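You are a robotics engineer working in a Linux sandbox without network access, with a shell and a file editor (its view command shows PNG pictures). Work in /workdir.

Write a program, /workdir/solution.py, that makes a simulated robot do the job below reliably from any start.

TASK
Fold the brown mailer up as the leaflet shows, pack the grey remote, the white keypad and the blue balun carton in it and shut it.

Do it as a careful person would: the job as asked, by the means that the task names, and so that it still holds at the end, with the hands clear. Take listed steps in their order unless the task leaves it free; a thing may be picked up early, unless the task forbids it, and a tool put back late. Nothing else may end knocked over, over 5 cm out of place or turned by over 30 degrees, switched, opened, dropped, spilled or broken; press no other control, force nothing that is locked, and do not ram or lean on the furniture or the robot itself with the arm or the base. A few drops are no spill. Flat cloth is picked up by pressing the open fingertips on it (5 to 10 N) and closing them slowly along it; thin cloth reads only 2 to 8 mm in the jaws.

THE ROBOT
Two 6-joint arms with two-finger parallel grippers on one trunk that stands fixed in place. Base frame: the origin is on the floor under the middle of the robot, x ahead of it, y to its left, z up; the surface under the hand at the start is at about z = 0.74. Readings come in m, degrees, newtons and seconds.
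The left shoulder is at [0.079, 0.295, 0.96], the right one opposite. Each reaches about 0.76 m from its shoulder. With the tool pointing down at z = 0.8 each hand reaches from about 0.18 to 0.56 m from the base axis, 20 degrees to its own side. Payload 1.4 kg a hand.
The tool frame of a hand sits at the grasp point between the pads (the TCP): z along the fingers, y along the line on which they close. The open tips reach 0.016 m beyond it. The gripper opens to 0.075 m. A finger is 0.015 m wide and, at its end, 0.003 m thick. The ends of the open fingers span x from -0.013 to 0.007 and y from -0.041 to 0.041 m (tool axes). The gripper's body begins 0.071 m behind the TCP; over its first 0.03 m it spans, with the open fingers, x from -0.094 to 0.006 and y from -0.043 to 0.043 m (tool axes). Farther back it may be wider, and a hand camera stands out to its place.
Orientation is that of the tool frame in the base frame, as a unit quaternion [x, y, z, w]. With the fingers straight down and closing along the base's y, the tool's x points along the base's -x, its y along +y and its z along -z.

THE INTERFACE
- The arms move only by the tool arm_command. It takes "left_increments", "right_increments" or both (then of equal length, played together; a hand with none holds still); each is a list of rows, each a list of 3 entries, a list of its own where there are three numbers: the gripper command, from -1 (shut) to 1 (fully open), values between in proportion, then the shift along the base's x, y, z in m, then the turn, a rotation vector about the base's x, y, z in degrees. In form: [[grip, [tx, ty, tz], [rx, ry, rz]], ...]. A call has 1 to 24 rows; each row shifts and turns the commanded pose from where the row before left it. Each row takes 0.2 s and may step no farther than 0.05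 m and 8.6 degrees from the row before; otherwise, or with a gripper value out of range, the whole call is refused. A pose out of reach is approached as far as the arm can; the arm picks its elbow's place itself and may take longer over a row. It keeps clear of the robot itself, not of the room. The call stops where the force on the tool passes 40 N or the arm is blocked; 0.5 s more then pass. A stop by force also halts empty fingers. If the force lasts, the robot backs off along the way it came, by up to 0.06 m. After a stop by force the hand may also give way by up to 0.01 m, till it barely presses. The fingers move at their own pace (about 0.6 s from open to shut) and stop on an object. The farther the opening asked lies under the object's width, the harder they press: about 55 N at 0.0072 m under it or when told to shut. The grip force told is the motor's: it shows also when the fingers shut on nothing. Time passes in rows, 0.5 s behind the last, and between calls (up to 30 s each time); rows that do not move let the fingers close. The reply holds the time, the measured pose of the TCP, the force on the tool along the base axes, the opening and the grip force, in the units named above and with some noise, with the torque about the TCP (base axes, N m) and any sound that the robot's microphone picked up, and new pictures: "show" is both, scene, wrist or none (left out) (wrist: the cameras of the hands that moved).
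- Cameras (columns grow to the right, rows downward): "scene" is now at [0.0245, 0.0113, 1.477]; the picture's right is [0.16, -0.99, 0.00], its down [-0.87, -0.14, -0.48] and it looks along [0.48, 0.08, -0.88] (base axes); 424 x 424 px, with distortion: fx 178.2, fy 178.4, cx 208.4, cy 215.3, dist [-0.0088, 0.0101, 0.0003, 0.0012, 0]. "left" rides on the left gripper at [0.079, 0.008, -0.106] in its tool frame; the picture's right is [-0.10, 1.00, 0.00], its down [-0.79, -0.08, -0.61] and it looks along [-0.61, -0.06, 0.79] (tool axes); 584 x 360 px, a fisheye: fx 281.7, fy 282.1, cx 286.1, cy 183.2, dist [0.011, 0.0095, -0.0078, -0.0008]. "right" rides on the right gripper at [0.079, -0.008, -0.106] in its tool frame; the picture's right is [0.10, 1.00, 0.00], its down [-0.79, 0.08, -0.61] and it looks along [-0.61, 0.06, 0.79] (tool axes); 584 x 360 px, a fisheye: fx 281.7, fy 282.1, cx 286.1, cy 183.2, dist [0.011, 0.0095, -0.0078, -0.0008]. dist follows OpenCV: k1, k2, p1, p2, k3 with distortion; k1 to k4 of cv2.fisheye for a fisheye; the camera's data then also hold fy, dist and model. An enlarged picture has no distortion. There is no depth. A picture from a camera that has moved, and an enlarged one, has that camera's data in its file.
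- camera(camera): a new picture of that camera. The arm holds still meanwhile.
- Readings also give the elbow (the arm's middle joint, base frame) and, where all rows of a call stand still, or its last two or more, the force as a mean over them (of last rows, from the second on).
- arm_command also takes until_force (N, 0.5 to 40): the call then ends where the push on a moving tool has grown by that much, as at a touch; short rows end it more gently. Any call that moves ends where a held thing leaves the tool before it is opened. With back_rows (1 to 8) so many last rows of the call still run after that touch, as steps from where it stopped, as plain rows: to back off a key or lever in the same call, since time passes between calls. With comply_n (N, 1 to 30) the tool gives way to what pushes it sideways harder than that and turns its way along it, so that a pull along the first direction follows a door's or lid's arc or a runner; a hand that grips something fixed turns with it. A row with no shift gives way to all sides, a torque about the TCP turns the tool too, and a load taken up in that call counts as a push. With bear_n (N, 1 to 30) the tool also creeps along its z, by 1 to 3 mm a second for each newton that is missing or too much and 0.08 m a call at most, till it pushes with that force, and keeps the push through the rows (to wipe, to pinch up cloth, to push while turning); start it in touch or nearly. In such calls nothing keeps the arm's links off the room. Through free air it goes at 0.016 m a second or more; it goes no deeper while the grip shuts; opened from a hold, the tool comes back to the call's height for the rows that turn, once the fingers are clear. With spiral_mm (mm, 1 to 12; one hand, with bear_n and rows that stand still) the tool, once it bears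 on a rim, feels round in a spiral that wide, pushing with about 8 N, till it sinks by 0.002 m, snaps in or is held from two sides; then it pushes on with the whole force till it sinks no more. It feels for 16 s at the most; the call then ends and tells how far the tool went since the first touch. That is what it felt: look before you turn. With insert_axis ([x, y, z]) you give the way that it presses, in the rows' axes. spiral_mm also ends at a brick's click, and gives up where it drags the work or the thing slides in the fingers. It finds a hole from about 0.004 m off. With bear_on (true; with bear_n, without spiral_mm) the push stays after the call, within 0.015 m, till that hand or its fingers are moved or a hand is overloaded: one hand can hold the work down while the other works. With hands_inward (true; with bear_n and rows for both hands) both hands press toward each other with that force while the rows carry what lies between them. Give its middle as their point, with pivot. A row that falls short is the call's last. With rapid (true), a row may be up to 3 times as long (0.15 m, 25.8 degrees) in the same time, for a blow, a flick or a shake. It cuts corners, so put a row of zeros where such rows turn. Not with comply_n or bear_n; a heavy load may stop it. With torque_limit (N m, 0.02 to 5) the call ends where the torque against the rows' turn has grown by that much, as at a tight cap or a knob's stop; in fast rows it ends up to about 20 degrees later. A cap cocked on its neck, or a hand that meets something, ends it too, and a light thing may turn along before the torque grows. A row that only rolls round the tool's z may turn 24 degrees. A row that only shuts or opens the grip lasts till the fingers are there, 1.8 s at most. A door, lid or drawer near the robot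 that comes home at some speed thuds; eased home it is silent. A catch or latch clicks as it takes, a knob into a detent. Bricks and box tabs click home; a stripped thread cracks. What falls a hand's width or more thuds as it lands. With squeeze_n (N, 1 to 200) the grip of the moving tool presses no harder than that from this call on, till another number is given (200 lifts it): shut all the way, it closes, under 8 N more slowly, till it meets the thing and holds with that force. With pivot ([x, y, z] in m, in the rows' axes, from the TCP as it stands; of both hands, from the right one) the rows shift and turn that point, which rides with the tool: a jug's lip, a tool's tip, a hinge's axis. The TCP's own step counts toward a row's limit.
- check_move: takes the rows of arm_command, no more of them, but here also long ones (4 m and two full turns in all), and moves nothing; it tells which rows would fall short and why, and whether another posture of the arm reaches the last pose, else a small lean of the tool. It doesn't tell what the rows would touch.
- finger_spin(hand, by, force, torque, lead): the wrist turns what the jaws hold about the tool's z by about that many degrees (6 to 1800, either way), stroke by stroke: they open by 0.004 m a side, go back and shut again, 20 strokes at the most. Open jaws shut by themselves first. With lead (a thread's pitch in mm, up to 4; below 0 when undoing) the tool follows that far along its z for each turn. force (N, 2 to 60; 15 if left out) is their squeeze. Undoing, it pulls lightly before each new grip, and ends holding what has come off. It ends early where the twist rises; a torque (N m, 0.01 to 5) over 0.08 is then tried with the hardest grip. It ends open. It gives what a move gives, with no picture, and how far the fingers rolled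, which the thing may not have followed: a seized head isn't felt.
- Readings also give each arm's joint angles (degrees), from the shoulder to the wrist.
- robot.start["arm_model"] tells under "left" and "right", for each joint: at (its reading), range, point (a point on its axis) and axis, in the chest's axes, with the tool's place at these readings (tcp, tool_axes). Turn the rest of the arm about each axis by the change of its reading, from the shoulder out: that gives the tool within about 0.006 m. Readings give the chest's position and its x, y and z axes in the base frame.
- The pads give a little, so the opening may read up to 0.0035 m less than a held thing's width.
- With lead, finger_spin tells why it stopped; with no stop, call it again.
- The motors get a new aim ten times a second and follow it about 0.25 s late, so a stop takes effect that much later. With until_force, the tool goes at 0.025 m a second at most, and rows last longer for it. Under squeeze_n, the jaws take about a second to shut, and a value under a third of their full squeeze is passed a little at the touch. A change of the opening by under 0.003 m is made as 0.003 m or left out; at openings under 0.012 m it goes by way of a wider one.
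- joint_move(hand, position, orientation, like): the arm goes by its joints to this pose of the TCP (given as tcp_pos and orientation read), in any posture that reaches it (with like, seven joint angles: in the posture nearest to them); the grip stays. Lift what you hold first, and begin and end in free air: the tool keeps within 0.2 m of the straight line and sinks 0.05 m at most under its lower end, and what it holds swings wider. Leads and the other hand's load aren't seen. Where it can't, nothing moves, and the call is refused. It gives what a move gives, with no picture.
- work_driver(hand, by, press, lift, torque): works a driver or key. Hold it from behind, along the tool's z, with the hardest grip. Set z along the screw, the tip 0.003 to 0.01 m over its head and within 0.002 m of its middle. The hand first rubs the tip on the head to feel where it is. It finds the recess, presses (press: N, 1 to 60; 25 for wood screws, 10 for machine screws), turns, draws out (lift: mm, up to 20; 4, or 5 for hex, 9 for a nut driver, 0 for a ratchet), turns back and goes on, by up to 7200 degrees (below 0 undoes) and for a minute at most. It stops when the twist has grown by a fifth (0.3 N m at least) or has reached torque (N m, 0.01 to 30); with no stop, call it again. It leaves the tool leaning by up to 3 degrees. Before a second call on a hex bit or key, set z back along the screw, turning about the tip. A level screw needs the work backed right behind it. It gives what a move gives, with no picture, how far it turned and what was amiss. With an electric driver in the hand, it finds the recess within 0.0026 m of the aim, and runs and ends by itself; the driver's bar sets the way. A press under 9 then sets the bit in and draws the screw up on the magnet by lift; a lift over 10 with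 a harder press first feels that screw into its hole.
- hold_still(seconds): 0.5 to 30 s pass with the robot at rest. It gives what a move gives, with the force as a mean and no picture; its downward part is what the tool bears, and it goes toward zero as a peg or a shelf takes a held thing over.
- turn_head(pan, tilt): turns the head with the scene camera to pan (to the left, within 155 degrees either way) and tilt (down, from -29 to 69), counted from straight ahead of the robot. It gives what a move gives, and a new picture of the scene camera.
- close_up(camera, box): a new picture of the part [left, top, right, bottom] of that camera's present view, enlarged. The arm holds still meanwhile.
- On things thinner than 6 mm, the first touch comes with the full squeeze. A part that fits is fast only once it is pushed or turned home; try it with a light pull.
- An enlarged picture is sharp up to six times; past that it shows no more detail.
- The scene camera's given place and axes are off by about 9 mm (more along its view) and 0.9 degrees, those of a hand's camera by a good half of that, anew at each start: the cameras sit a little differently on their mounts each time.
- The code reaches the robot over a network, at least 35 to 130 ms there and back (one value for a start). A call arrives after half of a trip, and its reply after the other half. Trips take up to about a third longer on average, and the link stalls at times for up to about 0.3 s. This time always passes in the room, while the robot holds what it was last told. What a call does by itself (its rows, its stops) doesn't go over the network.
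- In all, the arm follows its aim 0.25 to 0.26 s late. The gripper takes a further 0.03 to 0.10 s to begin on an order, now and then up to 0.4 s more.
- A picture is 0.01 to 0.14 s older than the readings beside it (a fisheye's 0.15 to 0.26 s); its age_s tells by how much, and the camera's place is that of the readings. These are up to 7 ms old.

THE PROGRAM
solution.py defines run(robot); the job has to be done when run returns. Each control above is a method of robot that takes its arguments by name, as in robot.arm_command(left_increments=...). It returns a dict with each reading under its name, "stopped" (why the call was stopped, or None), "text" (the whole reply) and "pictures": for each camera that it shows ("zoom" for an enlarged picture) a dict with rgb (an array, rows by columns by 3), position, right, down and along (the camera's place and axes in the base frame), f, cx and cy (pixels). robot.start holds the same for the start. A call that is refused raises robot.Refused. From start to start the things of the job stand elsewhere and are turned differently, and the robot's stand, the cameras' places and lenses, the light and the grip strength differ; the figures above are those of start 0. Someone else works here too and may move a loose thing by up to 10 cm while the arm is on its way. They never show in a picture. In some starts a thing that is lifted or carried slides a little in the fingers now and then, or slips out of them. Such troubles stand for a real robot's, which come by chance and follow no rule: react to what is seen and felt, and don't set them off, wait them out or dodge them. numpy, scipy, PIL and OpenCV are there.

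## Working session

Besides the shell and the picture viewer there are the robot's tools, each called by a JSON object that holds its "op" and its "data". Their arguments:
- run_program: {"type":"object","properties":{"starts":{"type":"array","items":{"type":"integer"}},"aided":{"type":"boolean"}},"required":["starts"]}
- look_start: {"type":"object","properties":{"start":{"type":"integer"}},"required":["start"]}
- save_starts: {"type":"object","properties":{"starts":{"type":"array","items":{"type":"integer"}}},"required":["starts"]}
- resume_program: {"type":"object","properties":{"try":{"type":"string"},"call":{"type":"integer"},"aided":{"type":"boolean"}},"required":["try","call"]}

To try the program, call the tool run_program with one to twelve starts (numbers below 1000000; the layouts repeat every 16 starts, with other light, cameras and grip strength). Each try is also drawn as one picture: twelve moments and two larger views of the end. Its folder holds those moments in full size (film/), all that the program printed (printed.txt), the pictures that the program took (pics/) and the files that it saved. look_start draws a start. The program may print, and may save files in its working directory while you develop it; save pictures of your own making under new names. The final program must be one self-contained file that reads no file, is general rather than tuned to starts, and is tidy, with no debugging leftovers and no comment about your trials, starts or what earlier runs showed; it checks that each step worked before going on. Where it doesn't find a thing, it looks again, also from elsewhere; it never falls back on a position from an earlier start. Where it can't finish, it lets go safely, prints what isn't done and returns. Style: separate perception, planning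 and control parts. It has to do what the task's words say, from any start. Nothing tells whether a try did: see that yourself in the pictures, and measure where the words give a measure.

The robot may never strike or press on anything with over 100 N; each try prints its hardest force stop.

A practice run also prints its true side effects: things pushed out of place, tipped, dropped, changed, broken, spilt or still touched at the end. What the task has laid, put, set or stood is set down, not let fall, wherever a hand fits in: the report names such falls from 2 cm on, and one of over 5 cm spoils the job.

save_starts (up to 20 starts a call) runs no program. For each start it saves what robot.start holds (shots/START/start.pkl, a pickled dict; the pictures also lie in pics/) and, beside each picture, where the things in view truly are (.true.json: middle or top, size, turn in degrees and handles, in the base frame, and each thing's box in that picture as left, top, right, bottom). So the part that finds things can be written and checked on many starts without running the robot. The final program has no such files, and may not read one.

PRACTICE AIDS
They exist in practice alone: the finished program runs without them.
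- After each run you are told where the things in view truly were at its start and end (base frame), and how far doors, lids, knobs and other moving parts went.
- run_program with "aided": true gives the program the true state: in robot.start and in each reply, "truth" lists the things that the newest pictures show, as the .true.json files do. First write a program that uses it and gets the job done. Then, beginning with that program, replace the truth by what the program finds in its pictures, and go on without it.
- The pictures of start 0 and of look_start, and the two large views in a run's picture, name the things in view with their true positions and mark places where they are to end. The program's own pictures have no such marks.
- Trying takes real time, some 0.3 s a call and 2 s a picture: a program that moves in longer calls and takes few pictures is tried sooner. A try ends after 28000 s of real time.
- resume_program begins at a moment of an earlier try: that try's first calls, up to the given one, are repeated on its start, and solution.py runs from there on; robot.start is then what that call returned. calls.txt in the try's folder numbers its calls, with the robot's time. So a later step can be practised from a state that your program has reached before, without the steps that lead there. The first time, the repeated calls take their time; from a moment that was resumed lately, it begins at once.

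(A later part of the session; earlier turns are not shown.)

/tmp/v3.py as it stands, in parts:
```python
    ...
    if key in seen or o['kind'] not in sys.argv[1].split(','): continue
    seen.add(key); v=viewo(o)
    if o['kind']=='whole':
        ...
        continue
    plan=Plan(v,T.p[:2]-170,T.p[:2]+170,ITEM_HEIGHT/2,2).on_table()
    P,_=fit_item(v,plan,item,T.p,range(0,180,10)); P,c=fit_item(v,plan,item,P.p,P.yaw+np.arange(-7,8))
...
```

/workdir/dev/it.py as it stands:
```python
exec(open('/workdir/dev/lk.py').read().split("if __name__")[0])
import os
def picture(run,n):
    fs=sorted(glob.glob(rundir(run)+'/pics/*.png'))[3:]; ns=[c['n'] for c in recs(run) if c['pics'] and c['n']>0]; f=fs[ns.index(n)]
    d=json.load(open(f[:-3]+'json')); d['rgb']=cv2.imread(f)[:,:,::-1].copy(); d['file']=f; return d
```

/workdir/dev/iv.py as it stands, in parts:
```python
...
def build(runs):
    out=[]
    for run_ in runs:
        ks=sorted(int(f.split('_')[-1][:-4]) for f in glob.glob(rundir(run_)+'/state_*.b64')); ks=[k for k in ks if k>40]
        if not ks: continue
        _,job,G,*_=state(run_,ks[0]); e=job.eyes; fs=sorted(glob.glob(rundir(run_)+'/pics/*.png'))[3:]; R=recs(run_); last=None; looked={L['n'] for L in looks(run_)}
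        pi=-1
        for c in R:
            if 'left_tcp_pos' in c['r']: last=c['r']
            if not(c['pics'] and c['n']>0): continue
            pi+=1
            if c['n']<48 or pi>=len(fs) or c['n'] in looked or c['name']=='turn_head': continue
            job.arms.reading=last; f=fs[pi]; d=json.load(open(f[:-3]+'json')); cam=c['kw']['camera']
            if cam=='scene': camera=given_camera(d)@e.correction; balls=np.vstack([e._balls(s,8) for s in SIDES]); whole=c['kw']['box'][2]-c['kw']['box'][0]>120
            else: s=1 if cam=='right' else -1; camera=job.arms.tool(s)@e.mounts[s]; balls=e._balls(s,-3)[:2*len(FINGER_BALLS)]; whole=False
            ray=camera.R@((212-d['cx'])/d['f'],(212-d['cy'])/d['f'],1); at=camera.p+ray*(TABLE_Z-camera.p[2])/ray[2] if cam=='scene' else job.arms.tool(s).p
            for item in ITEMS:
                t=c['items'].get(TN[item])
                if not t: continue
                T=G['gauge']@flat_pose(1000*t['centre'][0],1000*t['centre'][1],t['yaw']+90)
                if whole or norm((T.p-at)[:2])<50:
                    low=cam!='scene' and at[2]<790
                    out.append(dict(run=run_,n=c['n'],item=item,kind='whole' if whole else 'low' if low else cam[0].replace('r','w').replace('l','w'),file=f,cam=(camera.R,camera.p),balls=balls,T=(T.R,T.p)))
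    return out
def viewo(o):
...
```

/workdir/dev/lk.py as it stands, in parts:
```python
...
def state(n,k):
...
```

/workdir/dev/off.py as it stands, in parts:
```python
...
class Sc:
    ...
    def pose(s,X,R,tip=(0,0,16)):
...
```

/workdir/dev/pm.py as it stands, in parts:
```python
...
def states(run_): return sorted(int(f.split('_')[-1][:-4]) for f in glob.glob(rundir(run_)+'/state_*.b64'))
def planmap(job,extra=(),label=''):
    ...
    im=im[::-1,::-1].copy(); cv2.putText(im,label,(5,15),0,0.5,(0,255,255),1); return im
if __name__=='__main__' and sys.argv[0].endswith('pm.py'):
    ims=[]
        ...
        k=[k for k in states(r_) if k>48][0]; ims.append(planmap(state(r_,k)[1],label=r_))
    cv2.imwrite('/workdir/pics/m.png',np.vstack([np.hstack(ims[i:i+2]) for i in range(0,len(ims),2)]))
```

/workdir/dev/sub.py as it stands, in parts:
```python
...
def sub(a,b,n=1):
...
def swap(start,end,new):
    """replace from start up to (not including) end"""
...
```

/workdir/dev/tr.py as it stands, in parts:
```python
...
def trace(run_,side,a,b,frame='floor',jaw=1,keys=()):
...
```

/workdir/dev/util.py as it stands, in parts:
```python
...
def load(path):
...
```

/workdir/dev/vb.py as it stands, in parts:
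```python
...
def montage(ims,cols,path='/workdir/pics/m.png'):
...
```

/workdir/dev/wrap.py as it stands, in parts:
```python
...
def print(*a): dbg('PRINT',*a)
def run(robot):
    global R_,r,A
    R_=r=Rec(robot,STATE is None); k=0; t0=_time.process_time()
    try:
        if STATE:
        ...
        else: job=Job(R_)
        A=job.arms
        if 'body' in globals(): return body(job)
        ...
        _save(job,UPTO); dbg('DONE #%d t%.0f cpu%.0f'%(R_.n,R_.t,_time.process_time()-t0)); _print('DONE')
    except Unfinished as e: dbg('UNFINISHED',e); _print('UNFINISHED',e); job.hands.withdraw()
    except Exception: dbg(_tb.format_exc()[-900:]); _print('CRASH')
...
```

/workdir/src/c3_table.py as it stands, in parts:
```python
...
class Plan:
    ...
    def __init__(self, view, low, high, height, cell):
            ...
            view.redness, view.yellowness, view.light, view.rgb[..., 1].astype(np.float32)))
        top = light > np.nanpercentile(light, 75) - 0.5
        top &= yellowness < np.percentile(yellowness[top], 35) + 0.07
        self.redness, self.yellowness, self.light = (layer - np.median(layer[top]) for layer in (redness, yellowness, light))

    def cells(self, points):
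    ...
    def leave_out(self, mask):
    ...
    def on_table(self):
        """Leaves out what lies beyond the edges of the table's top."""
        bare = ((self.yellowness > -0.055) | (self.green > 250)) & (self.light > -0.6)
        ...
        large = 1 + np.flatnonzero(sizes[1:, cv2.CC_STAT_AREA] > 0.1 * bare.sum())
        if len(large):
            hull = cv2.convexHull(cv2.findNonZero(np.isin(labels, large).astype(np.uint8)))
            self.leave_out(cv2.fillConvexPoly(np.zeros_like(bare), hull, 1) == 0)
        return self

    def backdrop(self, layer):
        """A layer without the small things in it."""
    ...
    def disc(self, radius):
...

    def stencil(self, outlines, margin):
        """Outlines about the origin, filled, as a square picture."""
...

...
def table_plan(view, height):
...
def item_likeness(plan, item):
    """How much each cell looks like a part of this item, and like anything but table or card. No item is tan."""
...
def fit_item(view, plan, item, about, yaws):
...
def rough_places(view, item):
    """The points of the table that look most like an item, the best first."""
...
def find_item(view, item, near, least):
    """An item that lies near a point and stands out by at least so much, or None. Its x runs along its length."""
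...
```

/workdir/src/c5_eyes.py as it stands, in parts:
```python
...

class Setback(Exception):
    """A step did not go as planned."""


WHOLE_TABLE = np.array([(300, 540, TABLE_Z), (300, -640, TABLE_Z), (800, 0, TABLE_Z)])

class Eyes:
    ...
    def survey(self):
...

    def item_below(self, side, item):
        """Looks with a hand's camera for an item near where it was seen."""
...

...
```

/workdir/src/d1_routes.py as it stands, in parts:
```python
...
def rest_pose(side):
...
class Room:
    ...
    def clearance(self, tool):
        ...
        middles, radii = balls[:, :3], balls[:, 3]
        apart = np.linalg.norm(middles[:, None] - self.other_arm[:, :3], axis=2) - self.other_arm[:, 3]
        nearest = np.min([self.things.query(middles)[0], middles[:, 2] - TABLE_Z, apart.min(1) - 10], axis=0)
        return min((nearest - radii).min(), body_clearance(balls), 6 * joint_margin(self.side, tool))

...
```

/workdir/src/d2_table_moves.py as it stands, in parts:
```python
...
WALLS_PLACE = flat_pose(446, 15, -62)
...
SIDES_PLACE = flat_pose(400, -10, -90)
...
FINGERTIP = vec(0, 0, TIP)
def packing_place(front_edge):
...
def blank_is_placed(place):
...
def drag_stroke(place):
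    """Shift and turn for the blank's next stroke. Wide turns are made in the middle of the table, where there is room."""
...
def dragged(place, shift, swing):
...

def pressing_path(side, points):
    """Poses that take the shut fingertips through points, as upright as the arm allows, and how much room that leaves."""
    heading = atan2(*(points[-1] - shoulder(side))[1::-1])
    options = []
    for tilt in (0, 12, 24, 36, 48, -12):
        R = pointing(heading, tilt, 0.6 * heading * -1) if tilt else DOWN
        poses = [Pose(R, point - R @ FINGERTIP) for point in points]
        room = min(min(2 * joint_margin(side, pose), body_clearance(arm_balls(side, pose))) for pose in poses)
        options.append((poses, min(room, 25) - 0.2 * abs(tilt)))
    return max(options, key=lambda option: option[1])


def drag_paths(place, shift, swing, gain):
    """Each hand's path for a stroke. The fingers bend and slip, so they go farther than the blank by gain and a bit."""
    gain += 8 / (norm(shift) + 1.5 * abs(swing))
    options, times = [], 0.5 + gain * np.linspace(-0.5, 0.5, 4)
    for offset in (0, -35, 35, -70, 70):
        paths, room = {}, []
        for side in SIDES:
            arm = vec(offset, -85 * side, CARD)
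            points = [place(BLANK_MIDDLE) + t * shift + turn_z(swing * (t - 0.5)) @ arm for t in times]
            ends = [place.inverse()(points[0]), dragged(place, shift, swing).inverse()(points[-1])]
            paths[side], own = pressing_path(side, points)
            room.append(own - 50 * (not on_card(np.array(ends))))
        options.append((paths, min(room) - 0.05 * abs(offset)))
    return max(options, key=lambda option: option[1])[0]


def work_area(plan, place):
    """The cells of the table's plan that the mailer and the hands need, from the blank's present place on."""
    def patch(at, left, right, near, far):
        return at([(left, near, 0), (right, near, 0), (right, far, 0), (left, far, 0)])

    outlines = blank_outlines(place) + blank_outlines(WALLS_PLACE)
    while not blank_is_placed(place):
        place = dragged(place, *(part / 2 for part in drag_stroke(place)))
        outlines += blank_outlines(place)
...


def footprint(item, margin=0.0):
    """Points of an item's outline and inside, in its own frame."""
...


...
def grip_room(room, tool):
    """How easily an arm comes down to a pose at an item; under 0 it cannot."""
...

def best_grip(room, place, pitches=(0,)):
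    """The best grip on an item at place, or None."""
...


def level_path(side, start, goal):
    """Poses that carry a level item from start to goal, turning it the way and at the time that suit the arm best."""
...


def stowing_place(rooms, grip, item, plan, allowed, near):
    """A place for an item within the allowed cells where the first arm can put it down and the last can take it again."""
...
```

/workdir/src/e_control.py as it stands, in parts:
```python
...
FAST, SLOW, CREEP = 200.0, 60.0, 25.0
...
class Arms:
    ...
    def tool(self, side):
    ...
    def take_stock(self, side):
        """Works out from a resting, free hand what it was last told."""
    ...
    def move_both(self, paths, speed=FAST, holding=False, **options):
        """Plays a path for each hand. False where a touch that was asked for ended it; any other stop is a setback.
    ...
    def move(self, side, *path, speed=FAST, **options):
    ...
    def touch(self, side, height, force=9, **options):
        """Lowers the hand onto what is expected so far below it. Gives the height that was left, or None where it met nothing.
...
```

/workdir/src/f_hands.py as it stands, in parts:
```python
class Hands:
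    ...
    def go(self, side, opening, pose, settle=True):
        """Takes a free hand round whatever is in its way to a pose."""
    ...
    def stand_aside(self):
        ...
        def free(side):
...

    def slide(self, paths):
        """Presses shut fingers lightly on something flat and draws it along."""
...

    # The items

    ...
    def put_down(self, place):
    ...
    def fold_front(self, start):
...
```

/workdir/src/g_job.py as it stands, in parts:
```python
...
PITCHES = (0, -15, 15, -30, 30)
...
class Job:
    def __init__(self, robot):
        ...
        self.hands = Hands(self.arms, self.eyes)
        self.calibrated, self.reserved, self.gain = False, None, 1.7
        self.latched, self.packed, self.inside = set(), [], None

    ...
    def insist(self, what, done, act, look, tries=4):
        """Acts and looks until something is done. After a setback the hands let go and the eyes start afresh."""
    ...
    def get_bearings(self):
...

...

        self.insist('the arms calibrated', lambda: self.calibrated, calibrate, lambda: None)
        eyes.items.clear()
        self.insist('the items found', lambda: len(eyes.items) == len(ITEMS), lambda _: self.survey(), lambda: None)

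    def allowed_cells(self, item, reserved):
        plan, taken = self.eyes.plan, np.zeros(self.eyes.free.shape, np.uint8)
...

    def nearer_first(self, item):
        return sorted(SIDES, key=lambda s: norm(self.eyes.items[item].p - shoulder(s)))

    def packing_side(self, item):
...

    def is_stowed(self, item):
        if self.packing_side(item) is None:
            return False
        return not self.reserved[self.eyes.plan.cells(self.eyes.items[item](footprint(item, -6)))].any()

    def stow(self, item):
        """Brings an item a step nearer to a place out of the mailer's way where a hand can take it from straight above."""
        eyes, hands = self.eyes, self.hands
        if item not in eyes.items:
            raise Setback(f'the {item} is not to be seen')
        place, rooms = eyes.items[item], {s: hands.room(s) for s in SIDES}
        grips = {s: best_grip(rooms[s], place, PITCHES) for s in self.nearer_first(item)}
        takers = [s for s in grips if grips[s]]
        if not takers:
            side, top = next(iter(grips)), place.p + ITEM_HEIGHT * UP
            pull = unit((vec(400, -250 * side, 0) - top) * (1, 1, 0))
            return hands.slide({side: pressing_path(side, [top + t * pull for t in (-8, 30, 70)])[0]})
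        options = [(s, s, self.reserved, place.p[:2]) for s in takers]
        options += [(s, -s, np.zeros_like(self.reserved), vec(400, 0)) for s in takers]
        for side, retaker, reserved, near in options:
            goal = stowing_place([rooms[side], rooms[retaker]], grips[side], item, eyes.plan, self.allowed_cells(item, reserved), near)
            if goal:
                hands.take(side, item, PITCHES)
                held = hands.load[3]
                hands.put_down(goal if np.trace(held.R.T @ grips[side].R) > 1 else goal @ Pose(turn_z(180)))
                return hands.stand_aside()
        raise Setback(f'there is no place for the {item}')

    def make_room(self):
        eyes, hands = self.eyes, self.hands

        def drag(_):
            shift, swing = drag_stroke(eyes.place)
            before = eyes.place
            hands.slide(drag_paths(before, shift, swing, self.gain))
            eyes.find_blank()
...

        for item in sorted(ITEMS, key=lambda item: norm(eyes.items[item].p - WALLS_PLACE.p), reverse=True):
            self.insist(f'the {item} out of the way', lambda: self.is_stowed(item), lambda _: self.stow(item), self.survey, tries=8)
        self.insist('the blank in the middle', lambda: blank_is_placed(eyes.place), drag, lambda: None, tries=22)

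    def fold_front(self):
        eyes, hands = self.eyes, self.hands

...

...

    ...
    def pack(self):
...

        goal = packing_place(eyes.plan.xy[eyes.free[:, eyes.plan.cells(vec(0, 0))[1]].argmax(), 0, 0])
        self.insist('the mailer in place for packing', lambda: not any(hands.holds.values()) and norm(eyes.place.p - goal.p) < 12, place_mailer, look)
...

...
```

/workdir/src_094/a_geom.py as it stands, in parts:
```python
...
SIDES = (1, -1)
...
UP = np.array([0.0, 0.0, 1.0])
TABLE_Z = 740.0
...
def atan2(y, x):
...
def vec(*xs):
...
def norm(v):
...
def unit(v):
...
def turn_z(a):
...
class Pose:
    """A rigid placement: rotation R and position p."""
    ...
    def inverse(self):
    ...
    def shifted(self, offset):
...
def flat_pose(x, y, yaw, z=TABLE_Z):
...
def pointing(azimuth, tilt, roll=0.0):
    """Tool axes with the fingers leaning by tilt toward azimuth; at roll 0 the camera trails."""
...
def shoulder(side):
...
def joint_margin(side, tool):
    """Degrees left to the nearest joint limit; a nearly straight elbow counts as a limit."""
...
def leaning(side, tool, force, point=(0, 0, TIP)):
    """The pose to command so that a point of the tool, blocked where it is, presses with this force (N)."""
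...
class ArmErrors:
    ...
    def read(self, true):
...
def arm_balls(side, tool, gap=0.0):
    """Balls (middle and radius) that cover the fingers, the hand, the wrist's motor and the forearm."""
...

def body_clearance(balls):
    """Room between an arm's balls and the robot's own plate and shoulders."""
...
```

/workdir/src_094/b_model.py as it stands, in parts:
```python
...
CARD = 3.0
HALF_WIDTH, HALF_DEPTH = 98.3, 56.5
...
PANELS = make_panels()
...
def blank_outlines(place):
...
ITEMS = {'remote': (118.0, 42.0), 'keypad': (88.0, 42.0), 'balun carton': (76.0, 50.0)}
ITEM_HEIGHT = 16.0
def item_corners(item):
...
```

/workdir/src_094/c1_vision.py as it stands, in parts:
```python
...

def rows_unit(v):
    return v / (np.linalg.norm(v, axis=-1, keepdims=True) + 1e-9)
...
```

```bash
cd /workdir && cat > /tmp/e2.py <<'EOF'
exec(open('/workdir/dev/sub.py').read())
swap("def pressing_path(side, points):","def work_area(",'''def pressing_path(side, points):
    """Poses that take the shut fingertips through points, as upright as the arm allows, and how much room that leaves."""
    heading = atan2(*(points[-1] - shoulder(side))[1::-1])
    options = []
    for tilt in (0, 12, 24, 36, 48, -12):
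        R = pointing(heading, tilt)
        poses = [Pose(R, point - R @ FINGERTIP) for point in points]
        room = min(min(2 * joint_margin(side, pose), body_clearance(arm_balls(side, pose))) for pose in poses)
        options.append((poses, min(room, 25) - 0.2 * abs(tilt)))
    return max(options, key=lambda option: option[1])


def drag_paths(place, shift, swing, front_edge):
    """Each hand's path for a stroke. The fingers grip the card little better than the table does, so they press on
    panels that move much as a whole, and far apart."""
    stages = [dragged(place, share * shift, share * swing) for share in np.linspace(0, 1, 4)]
    options = {side: [] for side in SIDES}
    for _, _, _, outline in PANELS.values():
        corners = np.column_stack([outline, np.full(len(outline), CARD)])
        points = np.array([stage((corners.min(0) + corners.max(0)) / 2) for stage in stages])
        if np.ptp(outline, axis=0).min() > 30 and points[:, 0].min() > front_edge + 30:
            rubbing = np.linalg.norm(stages[-1](corners) - place(corners), axis=1).mean()
            for side in SIDES:
                path, room = pressing_path(side, points)
                options[side].append((path, room, norm(points[-1] - points[0]), rubbing, arm_balls(side, path[0]), arm_balls(side, path[-1])))

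    def merit(pair):
        paths, room, travel, rubbing, starts, ends = zip(*pair)
        apart = min(ball_gaps(*starts).min(), ball_gaps(*ends).min())
        span = norm(paths[0][0].p - paths[1][0].p)
        return min(*room, apart - 20) + 100 * sum(travel) / sum(rubbing) + 0.05 * min(span, 300)

    return {side: option[0] for side, option in zip(SIDES, max(product(*options.values()), key=merit))}


''')
sub("def body_clearance(balls):",'''def ball_gaps(balls, others):
    """For each of the balls, the room to the nearest of the others."""
    return (np.linalg.norm(balls[:, None, :3] - others[:, :3], axis=2) - others[:, 3]).min(1) - balls[:, 3]


def body_clearance(balls):''')
sub("""        apart = np.linalg.norm(middles[:, None] - self.other_arm[:, :3], axis=2) - self.other_arm[:, 3]
        nearest = np.min([self.things.query(middles)[0], middles[:, 2] - TABLE_Z, apart.min(1) - 10], axis=0)
        return min((nearest - radii).min(), body_clearance(balls), 6 * joint_margin(self.side, tool))""",
"""        nearest = np.minimum(self.things.query(middles)[0], middles[:, 2] - TABLE_Z)
        apart = ball_gaps(balls, self.other_arm).min() - 10
        return min((nearest - radii).min(), apart, body_clearance(balls), 6 * joint_margin(self.side, tool))""")
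swap("    def slide(self, paths):","    # The items",'''    def slide(self, paths, force):
        """Presses shut fingers on something flat and draws it along."""
        arms, pressing = self.arms, {}
        for side, path in paths.items():
            self.go(side, 0, path[0].shifted(45 * UP), settle=False)
            arms.move(side, path[0].shifted(18 * UP))
            height = arms.touch(side, 18)
            if height is None:
                raise Setback('the fingers met nothing to press on')
            path = [pose.shifted(arms.tool(side).p - path[0].p) for pose in path]
            pull = 0.6 * unit(path[-1].p - path[0].p)
            pressing[side] = [leaning(side, path[0], -force * UP)] + [leaning(side, pose, force * (pull - UP)) for pose in path]
        for step in zip(*pressing.values()):
            arms.move_both({s: [pose] for s, pose in zip(pressing, step)}, SLOW)
        arms.move_both({s: [path[-1].shifted(45 * UP)] for s, path in paths.items()}, 100)
        for side in paths:
            arms.take_stock(side)
        arms.move_both({s: [rest_pose(s)] for s in paths})

''')
swap("        def drag(_):","        for item in sorted(ITEMS",'''        def drag(_):
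            hands.slide(drag_paths(eyes.place, *drag_stroke(eyes.place), eyes.front_edge()), 7)

''')
sub("drag, lambda: None, tries=22)","drag, eyes.find_blank, tries=16)")
sub("for t in (-8, 30, 70)])[0]})","for t in (-8, 30, 70)])[0]}, 5)")
sub("self.calibrated, self.reserved, self.gain = False, None, 1.7","self.calibrated, self.reserved = False, None")
sub("packing_place(eyes.plan.xy[eyes.free[:, eyes.plan.cells(vec(0, 0))[1]].argmax(), 0, 0])","packing_place(eyes.front_edge())")
sub("    def item_below(self, side, item):",'''    def front_edge(self):
        """How far ahead the table's top begins."""
        return np.median(self.plan.xy[self.free.argmax(0), 0, 0][self.free.any(0)])

    def item_below(self, side, item):''')
EOF
python3 /tmp/e2.py; sed -n 1,25p src/a_geom.py; grep -n "^SIDES" src/*.py
```

```text
import re

import cv2
import numpy as np
from scipy.sparse.csgraph import dijkstra
from scipy.spatial import ConvexHull, cKDTree
from scipy.spatial.transform import Rotation

# ---------------------------------------------------------------------------
# Geometry. Lengths are millimetres and angles degrees throughout.
# ---------------------------------------------------------------------------

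SIDES = (1, -1)
HAND_NAME = {1: 'right', -1: 'left'}
UP = np.array([0.0, 0.0, 1.0])
TABLE_Z = 740.0


def sin(a):
    return np.sin(np.radians(a))


def cos(a):
    return np.cos(np.radians(a))

src/a_geom.py:13:SIDES = (1, -1)
src/d2_table_moves.py:9:SIDES_PLACE = flat_pose(400, -10, -90)
```

```bash
cd /workdir && cat > /tmp/e3.py <<'EOF'
exec(open('/workdir/dev/sub.py').read())
sub("import re\n","import re\nfrom itertools import product\n")
sub("""        for step in zip(*pressing.values()):
            arms.move_both({s: [pose] for s, pose in zip(pressing, step)}, SLOW)
""","""        arms.move_both({s: path[:1] for s, path in pressing.items()}, CREEP)
        arms.move_both({s: path[1:] for s, path in pressing.items()}, 150)
""")
sub("for share in np.linspace(0, 1, 4)]","for share in np.linspace(0, 1, 13)]")
sub("body_clearance(arm_balls(side, pose))) for pose in poses)\n        options.append((poses, min(room, 25)","body_clearance(arm_balls(side, pose))) for pose in poses[::6])\n        options.append((poses, min(room, 25)")
sub("[top + t * pull for t in (-8, 30, 70)]","[top + t * pull for t in np.linspace(-8, 70, 13)]")
EOF
python3 /tmp/e3.py; cat > /tmp/t1.py <<'EOF'
exec(open('/workdir/dev/vb.py').read())
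import time
L=[(393,149,-92),(361,-109,-80),(438,25,-75),(476,-51,18),(292,28,-104),(373,-6,-83),(486,5,62),(397,-35,-78),(404,-56,-81),(437,-94,-85),(315,-104,-94),(484,-174,16),(489,-120,29),(365,71,-107),(529,-120,36),(391,-139,-63)]
for i in (0,5,6,10,11,14):
    P=flat_pose(*L[i]); print('layout',i)
    while not blank_is_placed(P):
        t=time.time(); sh,sw=drag_stroke(P); paths=drag_paths(P,sh,sw,290 if i>10 else 220); s=''
        for side,p in paths.items():
            s+=' | %s tilt%.0f m%.0f'%(np.round(P.inverse()(p[0](FINGERTIP))[:2]),np.degrees(np.arccos(-p[0].R[2,2])),min(joint_margin(side,q) for q in p))
        gap=min(ball_gaps(arm_balls(1,a),arm_balls(-1,b)).min() for a,b in zip(paths[1],paths[-1]))
        print('  ',np.round(P.p[:2]),round(P.yaw),np.round(sh[:2]),round(sw),s,'gap%.0f %.1fs'%(gap,time.time()-t)); P=dragged(P,sh,sw)
EOF
python3 /tmp/t1.py
```

```text
layout 0
   [393. 149.] -92 [ 28. -68.] 16  | [205.  -0.] tilt0 m31 | [-121.  -90.] tilt0 m45 gap179 0.2s
   [421.  75.] -76 [ 23. -56.] 14  | [121. -90.] tilt0 m42 | [-205.    0.] tilt0 m56 gap178 0.2s
layout 5
   [373.  -6.] -83 [64. 25.] 19  | [121. -90.] tilt0 m44 | [-121.   90.] tilt0 m36 gap149 0.2s
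layout 6
   [486.   5.] 62 [-78.  16.] 0  | [-121.  -90.] tilt0 m16 | [121.  90.] tilt0 m36 gap141 0.2s
   [408.  21.] 62 [0. 0.] -33  | [-121.  -90.] tilt0 m40 | [116. 177.] tilt0 m48 gap197 0.2s
   [400.  13.] 29 [ 0. -0.] -33  | [-121.  -90.] tilt12 m36 | [116. 177.] tilt0 m19 gap133 0.2s
   [389.  10.] -4 [0. 0.] -33  | [121. -90.] tilt12 m41 | [-116.  177.] tilt12 m33 gap181 0.2s
   [378.  14.] -37 [64. -5.] -22  | [  0. -90.] tilt0 m41 | [-116.  177.] tilt0 m14 gap133 0.2s
layout 10
   [ 315. -104.] -94 [55. 55.] 14  | [121.  90.] tilt0 m33 | [-205.   -0.] tilt0 m53 gap183 0.2s
   [370. -54.] -80 [55. 55.] 14  | [205.  -0.] tilt0 m28 | [-121.   90.] tilt0 m34 gap189 0.2s
   [426.  -3.] -67 [20. 20.] 5  | [121. -90.] tilt0 m42 | [-121.   90.] tilt0 m35 gap148 0.2s
layout 11
   [ 484. -174.] 16 [-37.  77.] 0  | [  0. -90.] tilt0 m31 | [  0. 263.] tilt0 m39 gap206 0.2s
   [447. -97.] 16 [-37.  77.] 0  | [  0. -90.] tilt0 m36 | [  0. 263.] tilt0 m51 gap200 0.2s
   [411. -21.] 16 [-6. 13.] -33  | [121. -90.] tilt24 m43 | [116. 177.] tilt12 m21 gap133 0.1s
   [393.  -8.] -17 [-6. 13.] -33  | [121. -90.] tilt0 m29 | [-116.  177.] tilt0 m45 gap203 0.1s
   [377.  12.] -49 [71. -0.] -13  | [121. -90.] tilt0 m42 | [-121.   90.] tilt0 m35 gap144 0.2s
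layout 14
   [ 529. -120.] 36 [-59.  62.] 0  | [-121.  -90.] tilt0 m37 | [  0. 178.] tilt0 m28 gap141 0.2s
   [470. -58.] 36 [-59.  62.] 0  | [-121.  -90.] tilt0 m46 | [116. 177.] tilt0 m36 gap205 0.1s
   [412.   3.] 36 [-3.  4.] -33  | [121. -90.] tilt24 m14 | [116. 177.] tilt0 m28 gap115 0.1s
   [398.   3.] 3 [-3.  4.] -33  | [121. -90.] tilt12 m29 | [116. 177.] tilt24 m39 gap131 0.1s
   [383.   9.] -30 [55. -2.] -25  | [121. -90.] tilt0 m38 | [-116.  177.] tilt0 m28 gap208 0.2s
   [432.  13.] -55 [15. -0.] -7  | [121. -90.] tilt0 m42 | [-116.  177.] tilt12 m37 gap208 0.2s
```

```bash
cd /workdir && cat > /tmp/e4.py <<'EOF'
exec(open('/workdir/dev/sub.py').read())
swap("def work_area(plan, place):","def footprint(",'''def patch(place, left, right, near, far):
    return place([(left, near, 0), (right, near, 0), (right, far, 0), (left, far, 0)])


def work_area(plan, place):
    """The cells of the table's plan that the mailer and the hands need, from the blank's present place on."""
    outlines = blank_outlines(place) + blank_outlines(WALLS_PLACE)
    while not blank_is_placed(place):
        place = dragged(place, *(part / 2 for part in drag_stroke(place)))
        outlines += blank_outlines(place)
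    outlines += [patch(WALLS_PLACE, 45, 85, -150, -120), patch(WALLS_PLACE, -190, -140, 160, 190),
                 patch(SIDES_PLACE, -275, 275, -50, 50), patch(SIDES_PLACE, -150, 150, -100, 100)]
    return plan.covered(outlines, 26)


def packing_area(plan, place):
    """The cells of the table's plan that the folded mailer covers or hides."""
    return plan.covered([patch(place, -HALF_WIDTH, HALF_WIDTH, -HALF_DEPTH, 250)], 60)


''')
sub("    def stencil(self, outlines, margin):",'''    def covered(self, outlines, margin):
        """The cells within a margin of these convex outlines."""
        area = np.zeros(self.light.shape, np.uint8)
        for outline in outlines:
            cv2.fillConvexPoly(area, np.round((outline[:, :2] - self.low) / self.cell).astype(np.int32)[:, ::-1].copy(), 1)
        return cv2.dilate(area, self.disc(margin)) > 0

    def stencil(self, outlines, margin):''')
swap("def best_grip(room, place","def level_path(",'''def best_grip(room, place, pitches=(0,), least=4):
    """The best grip on an item at place, or None."""
    score, grip = max(((grip_room(room, place @ grip) - 0.25 * abs(pitch), grip) for grip, pitch in grips(pitches)), key=lambda pair: pair[0])
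    return grip if score > least else None


''')
s=open('/workdir/src/d2_table_moves.py').read()
s=s[:s.index("def stowing_place(")]+'''def free_places(item, plan, allowed, near):
    """Places for an item within the allowed cells: roomy ones near a point first."""
    space = cv2.distanceTransform(allowed.astype(np.uint8), cv2.DIST_L2, 5) * plan.cell
    middles, options = plan.xy[::4, ::4][allowed[::4, ::4]], []
    for yaw in range(0, 360, 20):
        clear = space[plan.cells(middles[:, None] + (footprint(item) @ turn_z(yaw).T)[:, :2])].min(1)
        scores = 6 * np.minimum(clear, 16) - np.linalg.norm(middles - near, axis=1)
        options += [(score, *middle, yaw) for score, middle in zip(scores[clear > 4], middles[clear > 4])]
    return [flat_pose(x, y, yaw) for _, x, y, yaw in sorted(options, reverse=True)]


def stowing_place(places, room, grip, next_room, next_pitches):
    """The first of the places where one arm can put an item down and the next can take it again, or None."""
    def in_range(side, place):
        return 170 < norm((place.p - shoulder(side))[:2]) < 590

    for place in places:
        if in_range(room.side, place) and in_range(next_room.side, place) and joint_margin(room.side, place @ grip) > 6:
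            if grip_room(room, place @ grip) > 14 and best_grip(next_room, place, next_pitches, 12):
                return place
    return None
'''
open('/workdir/src/d2_table_moves.py','w').write(s)
swap("    def is_stowed(self, item):","    def make_room(self):",'''    def is_stowed(self, item):
        return item in self.eyes.items and not self.reserved[self.eyes.plan.cells(self.eyes.items[item](footprint(item, -6)))].any()

    def stow(self, item):
        """Brings an item a step nearer to a place out of the mailer's way, if it can be one where a hand takes it from straight above.
        One that is too far off is drawn nearer first; one with no room on its side is laid on the flat blank for the other hand."""
        eyes, hands = self.eyes, self.hands
        if item not in eyes.items:
            raise Setback(f'the {item} is not to be seen')
        place, rooms = eyes.items[item], {s: hands.room(s) for s in SIDES}
        grips = {s: best_grip(rooms[s], place, PITCHES) for s in self.nearer_first(item)}
        takers = [s for s in grips if grips[s]]
        if not takers:
            side, top = next(iter(grips)), place.p + ITEM_HEIGHT * UP
            pull = unit((vec(400, -250 * side, 0) - top) * (1, 1, 0))
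            return hands.slide({side: pressing_path(side, [top + t * pull for t in np.linspace(-8, 70, 13)])[0]}, 5)
        clear = free_places(item, eyes.plan, self.allowed_cells(item) & ~self.reserved, place.p[:2])
        options = [(clear, s, s, pitches) for pitches in ((0,), PITCHES) for s in takers]
        if eyes.folds['front'] < 20:
            options += [(free_places(item, eyes.plan, self.allowed_cells(item), vec(400, 0)), s, -s, (0,)) for s in takers]
        for places, side, next_side, pitches in options:
            goal = stowing_place(places, rooms[side], grips[side], rooms[next_side], pitches)
            if goal:
                hands.take(side, item, PITCHES)
                held = hands.load[3]
                hands.put_down(goal if np.trace(held.R.T @ grips[side].R) > 1 else goal @ Pose(turn_z(180)))
                return hands.stand_aside()
        raise Setback(f'there is no place for the {item}')

    def stow_all(self):
        self.insist('the items found', lambda: len(self.eyes.items) == len(ITEMS), lambda _: self.survey(), lambda: None)
        for item in sorted(ITEMS, key=lambda item: norm(self.eyes.items[item].p - WALLS_PLACE.p), reverse=True):
            self.insist(f'the {item} out of the way', lambda: self.is_stowed(item), lambda _: self.stow(item), self.survey, tries=8)

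''')
swap("    def allowed_cells(self, item, reserved):","    def nearer_first(",'''    def allowed_cells(self, item):
        plan = self.eyes.plan
        taken = plan.covered([place(item_corners(other)) for other, place in self.eyes.items.items() if other != item], 28)
        return (cv2.erode(self.eyes.free.astype(np.uint8), plan.disc(12)) > 0) & ~taken

''')
swap("        for item in sorted(ITEMS, key=lambda item: norm(eyes.items[item].p - WALLS_PLACE.p), reverse=True):\n            self.insist(f'the {item} out of the way', lambda: self.is_stowed(item), lambda _: self.stow(item), self.survey, tries=8)\n        self.insist('the blank","    def fold_front(self):",
'''        self.stow_all()
        self.insist('the blank in the middle', lambda: blank_is_placed(eyes.place), drag, eyes.find_blank, tries=16)
        self.survey()
        self.stow_all()

''')
sub("""        eyes.items.clear()
        self.insist('the items found', lambda: len(eyes.items) == len(ITEMS), lambda _: self.survey(), lambda: None)
""","""        eyes.items.clear()
""")
sub("""        for item in ITEMS:
            self.insist(f'the {item} packed'""","""        self.reserved = packing_area(eyes.plan, eyes.place)
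        for item in ITEMS:
            self.insist(f'the {item} packed'""")
EOF
python3 /tmp/e4.py; cat > /tmp/t2.py <<'EOF'
exec(open('/workdir/dev/pm.py').read().split("if __name__=='__main__' and sys.argv[0].endswith('pm.py')")[0])
import time
ims=[]
for r_ in sys.argv[1:]:
    k=[k for k in states(r_) if k>48][0]; job=state(r_,k)[1]; e=job.eyes; h=job.hands; moves=[]; t=time.time()
    def take(side,item,p): h.load=(side,item,e.items[item],best_grip(h.room(side),e.items[item],p))
    def put(P): item=h.load[1]; moves.append((item,P)); print('  ',item,h.load[0],np.round(P.p[:2]),round(P.yaw),end=';'); e.items[item]=P
    def slide(paths,f):
        p=list(paths.values())[0]; item=min(e.items,key=lambda i:norm(e.items[i].p-p[0].p)); e.items[item]=e.items[item].shifted(p[-1].p-p[0].p); print('   slide',item,end=';')
    h.take,h.put_down,h.slide,h.stand_aside,job.survey,h.withdraw=take,put,slide,lambda:None,lambda:None,lambda:None
    before=dict(e.items); print(r_,end='')
    try: job.stow_all()
    except Unfinished as u: print('UNFINISHED',u)
    print(' vertical',[job.packing_side(i) for i in ITEMS],'%.1fs'%(time.time()-t)); e.items=before; ims.append(planmap(job,moves,r_))
ims+=[ims[0]*0]*(-len(ims)%3)
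cv2.imwrite('/workdir/pics/m.png',cv2.resize(np.vstack([np.hstack(ims[i:i+3]) for i in range(0,len(ims),3)]),None,fx=0.75,fy=0.75,interpolation=cv2.INTER_AREA))
EOF
python3 /tmp/t2.py 094_start6{4,5,6,7,8} 095_start69 094_start70 095_start7{1,3,4,5,6,7,8,9}
```

```text
094_start64   remote -1 [282. 428.] 80;   keypad 1 [ 378. -356.] 0;   slide balun carton;   balun carton 1 [ 538. -292.] 40; vertical [-1, 1, 1] 1.2s
094_start65   remote -1 [474. 332.] 0; vertical [-1, 1, 1] 0.3s
094_start66   keypad 1 [ 506. -324.] -100; vertical [None, 1, None] 0.4s
094_start67   keypad 1 [ 522. -308.] -80; vertical [-1, 1, 1] 0.4s
094_start68   balun carton 1 [ 282. -292.] -80; vertical [-1, 1, 1] 0.4s
095_start69   slide keypad;   slide keypad;   keypad 1 [ 378. -372.] -120; vertical [-1, 1, 1] 0.5s
094_start70   remote -1 [314. 348.] 20;   balun carton 1 [ 282. -260.] -80; vertical [-1, 1, 1] 1.0s
095_start71   keypad 1 [ 314. -340.] 160;   remote -1 [282. 284.] 40; vertical [-1, 1, 1] 0.6s
095_start73   balun carton 1 [ 394. -404.] -20;   remote -1 [490. 332.] 0; vertical [-1, 1, 1] 0.6s
095_start74   keypad 1 [ 282. -420.] -20;   remote -1 [394.  -4.] -20;   remote 1 [ 442. -452.] -20; vertical [1, 1, None] 1.1s
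095_start75   remote -1 [394.  -4.] -120;   remote 1 [ 378. -388.] 180; vertical [1, None, None] 0.7s
095_start76   remote -1 [394.  -4.] -120;   remote 1 [ 394. -468.] -160; vertical [1, 1, 1] 0.9s
095_start77 vertical [None, None, 1] 0.0s
095_start78   remote -1 [394.  -4.] -120;   remote 1 [ 522. -372.] -140; vertical [1, 1, None] 0.8s
095_start79   balun carton 1 [ 554. -436.] -120;   remote -1 [378. 316.] 0; vertical [-1, 1, 1] 0.8s
```

View /workdir/pics/m.png

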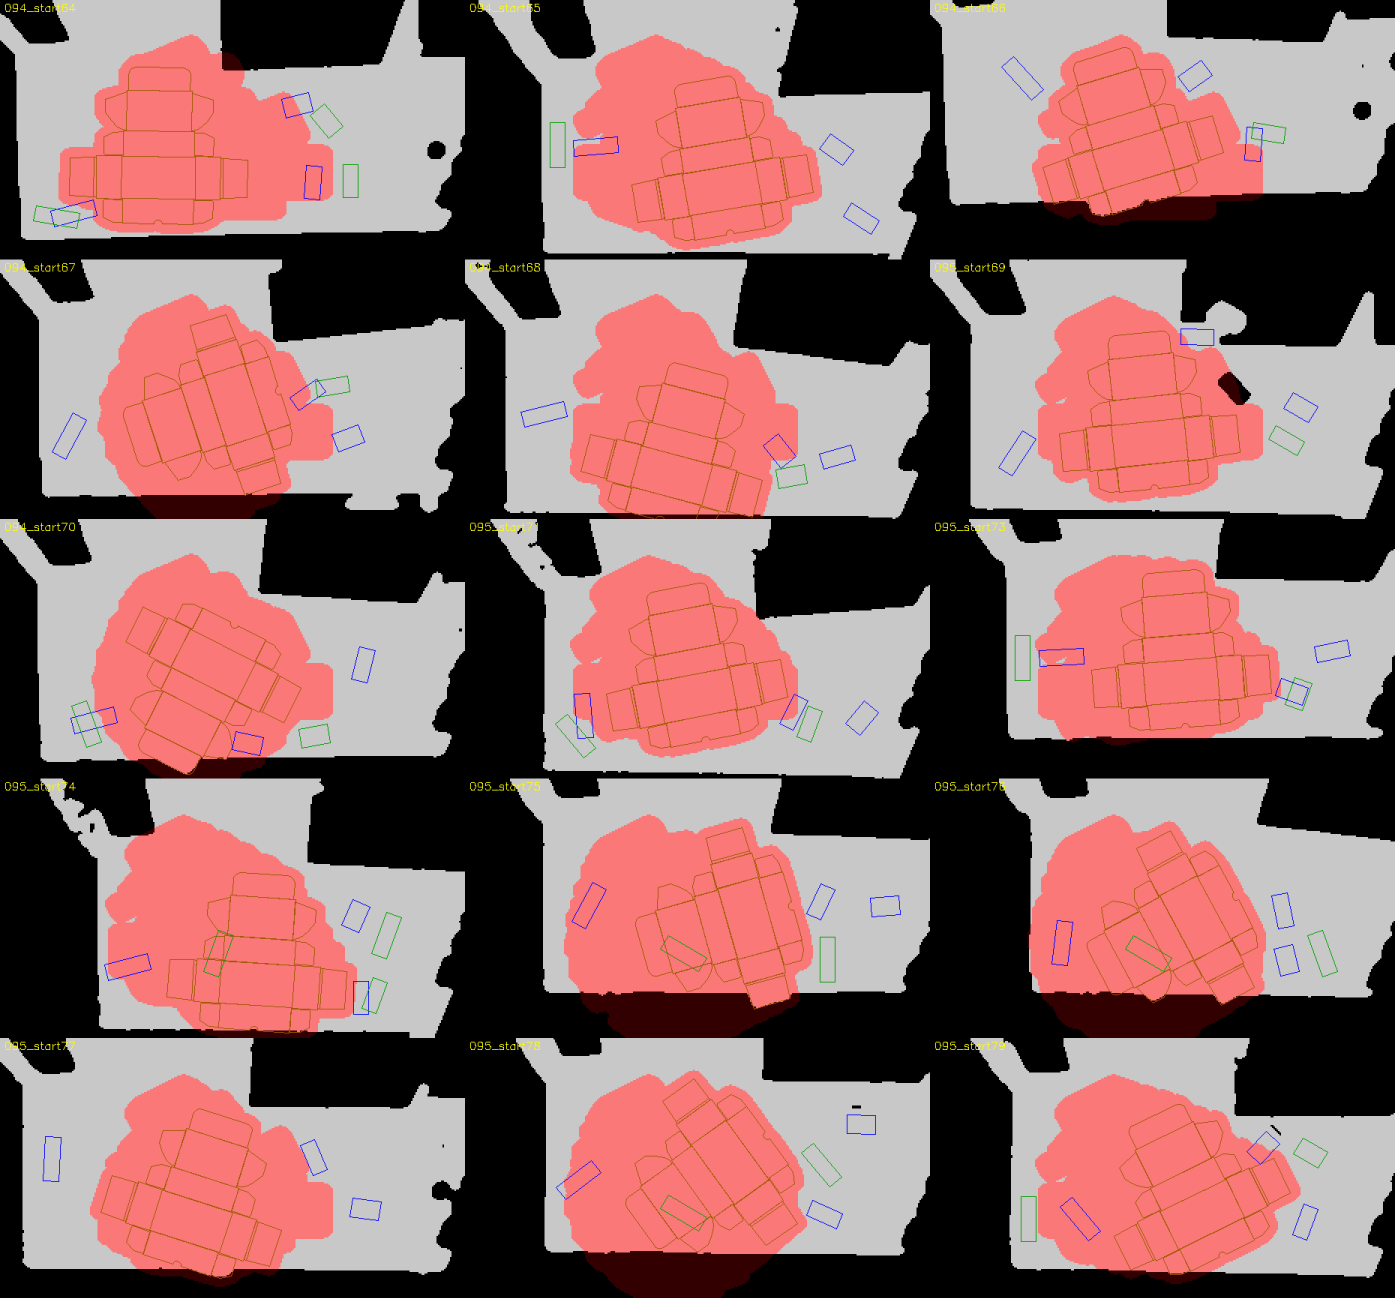

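```bash
cd /workdir && head -28 runs/095_start69/log.txt | cut -c1-110; cat > /tmp/v1.py <<'EOF'
exec(open('/workdir/dev/it.py').read())
montage([picture('095_start69',n)['rgb'][:,:,::-1].copy() for n in (51,53,54)],3)
EOF
python3 /tmp/v1.py
```

```text
-- the arms calibrated #0
  look #4  (397,19,-83) q0.97  
  item #6 remote (366,376,147) 
  item #7 keypad (686,-102,92) 
  item #8 balun carton (500,-380,60) 
> look_round #8-46 t74 
  look #47  (397,19,-83) q0.97  
gauge [-1.6 -1.   0. ] -1.0
-- the items found #47
  look #50  (371,-7,-84) q0.97 err 0,-0,0.0 
  item #52 remote (344,346,147) err 1,-0,1
  item #53 keypad (654,-134,89) err 174,-29,46
  item #54 balun carton (466,-410,60) err 1,1,-0
-- the keypad out of the way #54
> slide  #54-68 t101 
  look #71  (371,-7,-84) q0.98 err 0,0,0.0 
  item #74 keypad (506,-230,43) err 1,1,-0
  item #89 keypad (516,-290,38) err 1,0,-1
  item #103 keypad None 
> take 1 keypad (0, -15, 15, -30, 30) #75-105 t142 
> put_down (554,-300,105) #105-110 t151 
  look #114  (372,-7,-84) q0.97 err 0,0,0.0 
  item #117 keypad (556,-300,107) err 1,-1,4
-- the blank in the middle #118
> slide  #118-133 t184 
  look #135  (424,8,-78) q0.97 err 0,-1,0.2 
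> slide  #135-149 t208 
  look #151  (424,9,-78) q0.97 err 0,-1,0.4 
```

View /workdir/pics/m.png

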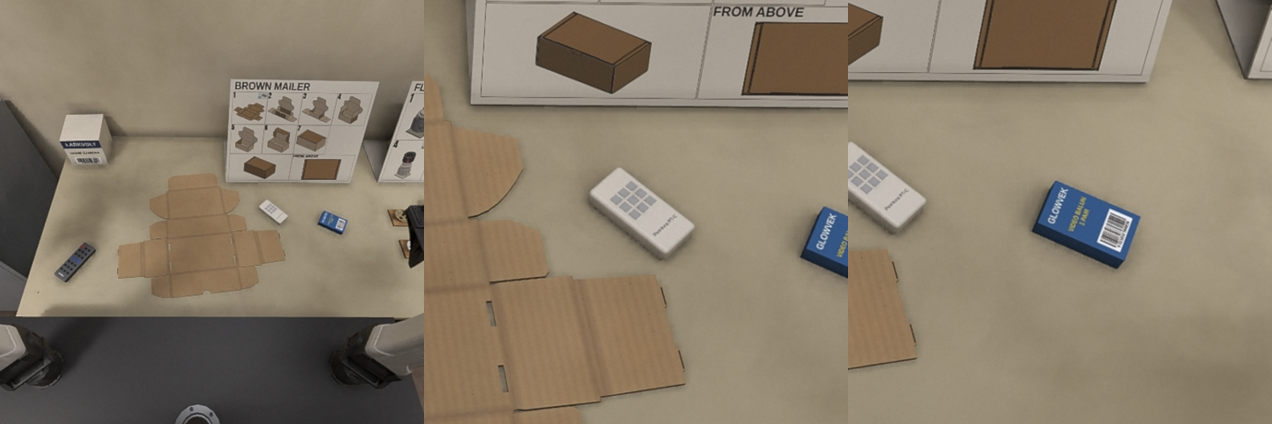

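```bash
cd /workdir && cat > /tmp/e5.py <<'EOF'
exec(open('/workdir/dev/sub.py').read())
sub("""        if len(large):
            hull = cv2.convexHull(cv2.findNonZero(np.isin(labels, large).astype(np.uint8)))
            self.leave_out(cv2.fillConvexPoly(np.zeros_like(bare), hull, 1) == 0)
        return self""","""        if len(large):
            top, rows = np.isin(labels, large), np.arange(len(bare))[:, None]
            hull = cv2.convexHull(cv2.findNonZero(top.astype(np.uint8)))
            last_rows = grey_closing((top * rows).max(0), int(150 / self.cell))
            self.leave_out((cv2.fillConvexPoly(np.zeros_like(bare), hull, 1) == 0) | (rows > last_rows))
        return self""")
sub('"""Leaves out what lies beyond the edges of the table\'s top."""','"""Leaves out what lies beyond the edges of the table\'s top, and what stands at its back."""')
sub("from scipy.sparse.csgraph","from scipy.ndimage import grey_closing\nfrom scipy.sparse.csgraph")
sub("""        top = light > np.nanpercentile(light, 75) - 0.5
""","""        if np.isfinite(light).mean() < 0.02:
            raise Setback('the table is not in sight')
        top = light > np.nanpercentile(light, 75) - 0.5
""")
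sub('''class Setback(Exception):
    """A step did not go as planned."""


WHOLE''','WHOLE')
sub('''def rows_unit(v):''','''class Setback(Exception):
    """A step did not go as planned."""


def rows_unit(v):''')
EOF
python3 /tmp/e5.py; sed -i 's/v=viewo(o)$/v=viewo(o)/; s/plan=Plan(v,T.p\[:2\]-170,T.p\[:2\]+170,ITEM_HEIGHT\/2,2).on_table()/plan=Plan(v,T.p[:2]-170,T.p[:2]+170,ITEM_HEIGHT\/2,2).on_table()/' /tmp/v3.py; cp /tmp/v3.py dev/iv3.py; python3 dev/iv3.py s,w,low,whole; cat > /tmp/v5.py <<'EOF'
exec(open('/workdir/dev/iv.py').read().split("if __name__=='__main__' and sys.argv[0].endswith('iv.py')")[0])
O=pickle.load(open('/workdir/dev/iv.pkl','rb')); done=set()
for o in O:
    T=Pose(*o['T']); item=o['item']
    if o['kind']=='s' and o['run'][-2:]=='69' and o['n']==53:
        v=viewo(o)
        for d in ((0,0,0),(30,20,0),(60,60,0)): P=find_item(v,item,T.p+d,0.5); print(item,P and np.round(P.p-T.p))
    if o['kind']=='whole' and (o['run'],item) not in done:
        done.add((o['run'],item)); v=viewo(o); plan=table_plan(v,ITEM_HEIGHT/2).on_table(); out=[]
        for k in range(2):
            P,c=fit_item(v,plan,item,v.camera.p,range(0,180,10)); out.append(round(c,2)); plan.leave_out(np.linalg.norm(plan.xy-P.p[:2],axis=2)<70)
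        print(o['run'][-2:],item[0],out,end='; ')
EOF
python3 /tmp/v5.py
```

```text
094_start68 668 keypad [310.  15.]
('balun carton', 'low') 4 [(0.39, 32, '79', 64), (0.79, 4, '75', 67), (0.85, 4, '74', 94), (0.87, 4, '73', 67)] maxerr 32
('balun carton', 's') 29 [(0.88, 2, '74', 109), (0.89, 0, '75', 54), (0.89, 2, '66', 252), (0.89, 2, '68', 51), (0.9, 0, '64', 251)] maxerr 6
('balun carton', 'w') 14 [(0.54, 19, '70', 79), (0.82, 2, '66', 230), (0.83, 1, '66', 255), (0.84, 1, '66', 687), (0.84, 2, '70', 565)] maxerr 19
('keypad', 'low') 9 [(0.31, 48, '75', 218), (0.35, 7, '77', 121), (0.4, 7, '69', 103), (0.4, 48, '75', 120), (0.46, 2, '77', 93)] maxerr 48
('keypad', 's') 25 [(0.74, 0, '66', 142), (0.74, 2, '75', 106), (0.74, 4, '65', 50), (0.74, 4, '73', 53), (0.75, 0, '75', 134)] maxerr 6
('keypad', 'w') 17 [(0.79, 2, '65', 422), (0.79, 2, '69', 93), (0.8, 2, '75', 208), (0.81, 4, '64', 212), (0.81, 5, '77', 84)] maxerr 10
('remote', 'low') 16 [(0.76, 4, '77', 66), (0.8, 2, '76', 64), (0.82, 2, '79', 92), (0.84, 1, '74', 149), (0.84, 1, '78', 157)] maxerr 6
('remote', 's') 35 [(0.81, 2, '76', 194), (0.82, 2, '73', 107), (0.84, 2, '64', 49), (0.84, 2, '76', 52), (0.84, 4, '77', 52)] maxerr 4
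('remote', 'w') 25 [(0.57, 6, '78', 92), (0.89, 0, '76', 152), (0.9, 1, '78', 296), (0.9, 2, '76', 57), (0.9, 4, '66', 71)] maxerr 7
64 r [0.86, 0.63]; 64 k [0.93, 0.45]; 64 b [0.61, 0.0]; 67 r [0.86, 0.74]; 67 k [0.9, 0.62]; 67 b [0.54, 0.0]; 65 r [0.85, 0.72]; 65 k [0.87, 0.7]; 65 b [0.64, 0.0]; 66 r [0.86, 0.53]; 66 k [0.9, 0.42]; 66 b [0.56, 0.23]; 68 r [0.83, 0.75]; 68 k [0.88, 0.74]; 68 b [0.56, 0.0]; 70 r [0.85, 0.72]; 70 k [0.88, 0.56]; 70 b [0.53, 0.3]; 73 r [0.87, 0.75]; 73 k [0.89, 0.4]; 73 b [0.58, 0.0]; 74 r [0.84, 0.77]; 74 k [0.9, 0.53]; 74 b [0.62, 0.0]; 71 r [0.89, 0.73]; 71 k [0.87, 0.69]; 71 b [0.56, 0.0]; 69 r [0.87, 0.75]; 69 k [0.87, 0.4]; 69 b [0.64, 0.0]; keypad [ 0. -0.  0.]
keypad [ 0. -0.  0.]
keypad [ 0. -0.  0.]
78 r [0.87, 0.74]; 78 k [0.88, 0.18]; 78 b [0.6, 0.0]; 77 r [0.85, 0.72]; 77 k [0.89, 0.55]; 77 b [0.59, 0.08]; 75 r [0.86, 0.75]; 75 k [0.89, 0.62]; 75 b [0.59, 0.12]; 76 r [0.87, 0.72]; 76 k [0.89, 0.63]; 76 b [0.61, 0.15]; 79 r [0.88, 0.73]; 79 k [0.89, 0.75]; 79 b [0.55, 0.04]; 
```

```bash
cd /workdir && cat > /tmp/v6.py <<'EOF'
exec(open('/workdir/dev/iv.py').read().split("if __name__=='__main__' and sys.argv[0].endswith('iv.py')")[0])
O=pickle.load(open('/workdir/dev/iv.pkl','rb')); rows=[]
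for run_,n,item in (('68',668,'keypad'),('74',48,'remote'),('79',51,'keypad')):
    o=[o for o in O if o['run'][-2:]==run_ and o['n']>=n and o['item']==item and o['kind']=='whole'][0]; v=viewo(o); T=Pose(*o['T'])
    plan=table_plan(v,ITEM_HEIGHT/2).on_table(); a,b=item_likeness(plan,item)
    g=lambda x,lo,hi: (np.nan_to_num(np.clip((x-lo)/(hi-lo),0,1),nan=0.3)*255).astype(np.uint8)[::-1,::-1]
    rows.append(np.hstack([g(plan.light,-1,0.3),g(a,0,1),g(b,0,1)]))
    print(np.round(T.p[:2]),[np.round(p[:2]) for p,_ in zip(rough_places(v,item),range(3))])
cv2.imwrite('/workdir/pics/m.png',cv2.resize(np.vstack(rows),None,fx=1.3,fy=1.3))
EOF
python3 /tmp/v6.py
```

```text
[396.  -7.] [array([ 666., -160.]), array([410., -12.]), array([ 778., -160.])]
[356. 239.] [array([362., 240.]), array([514., 340.]), array([386., 324.])]
[ 371. -422.] [array([ 374., -424.]), array([ 690., -256.]), array([806., 232.])]
```

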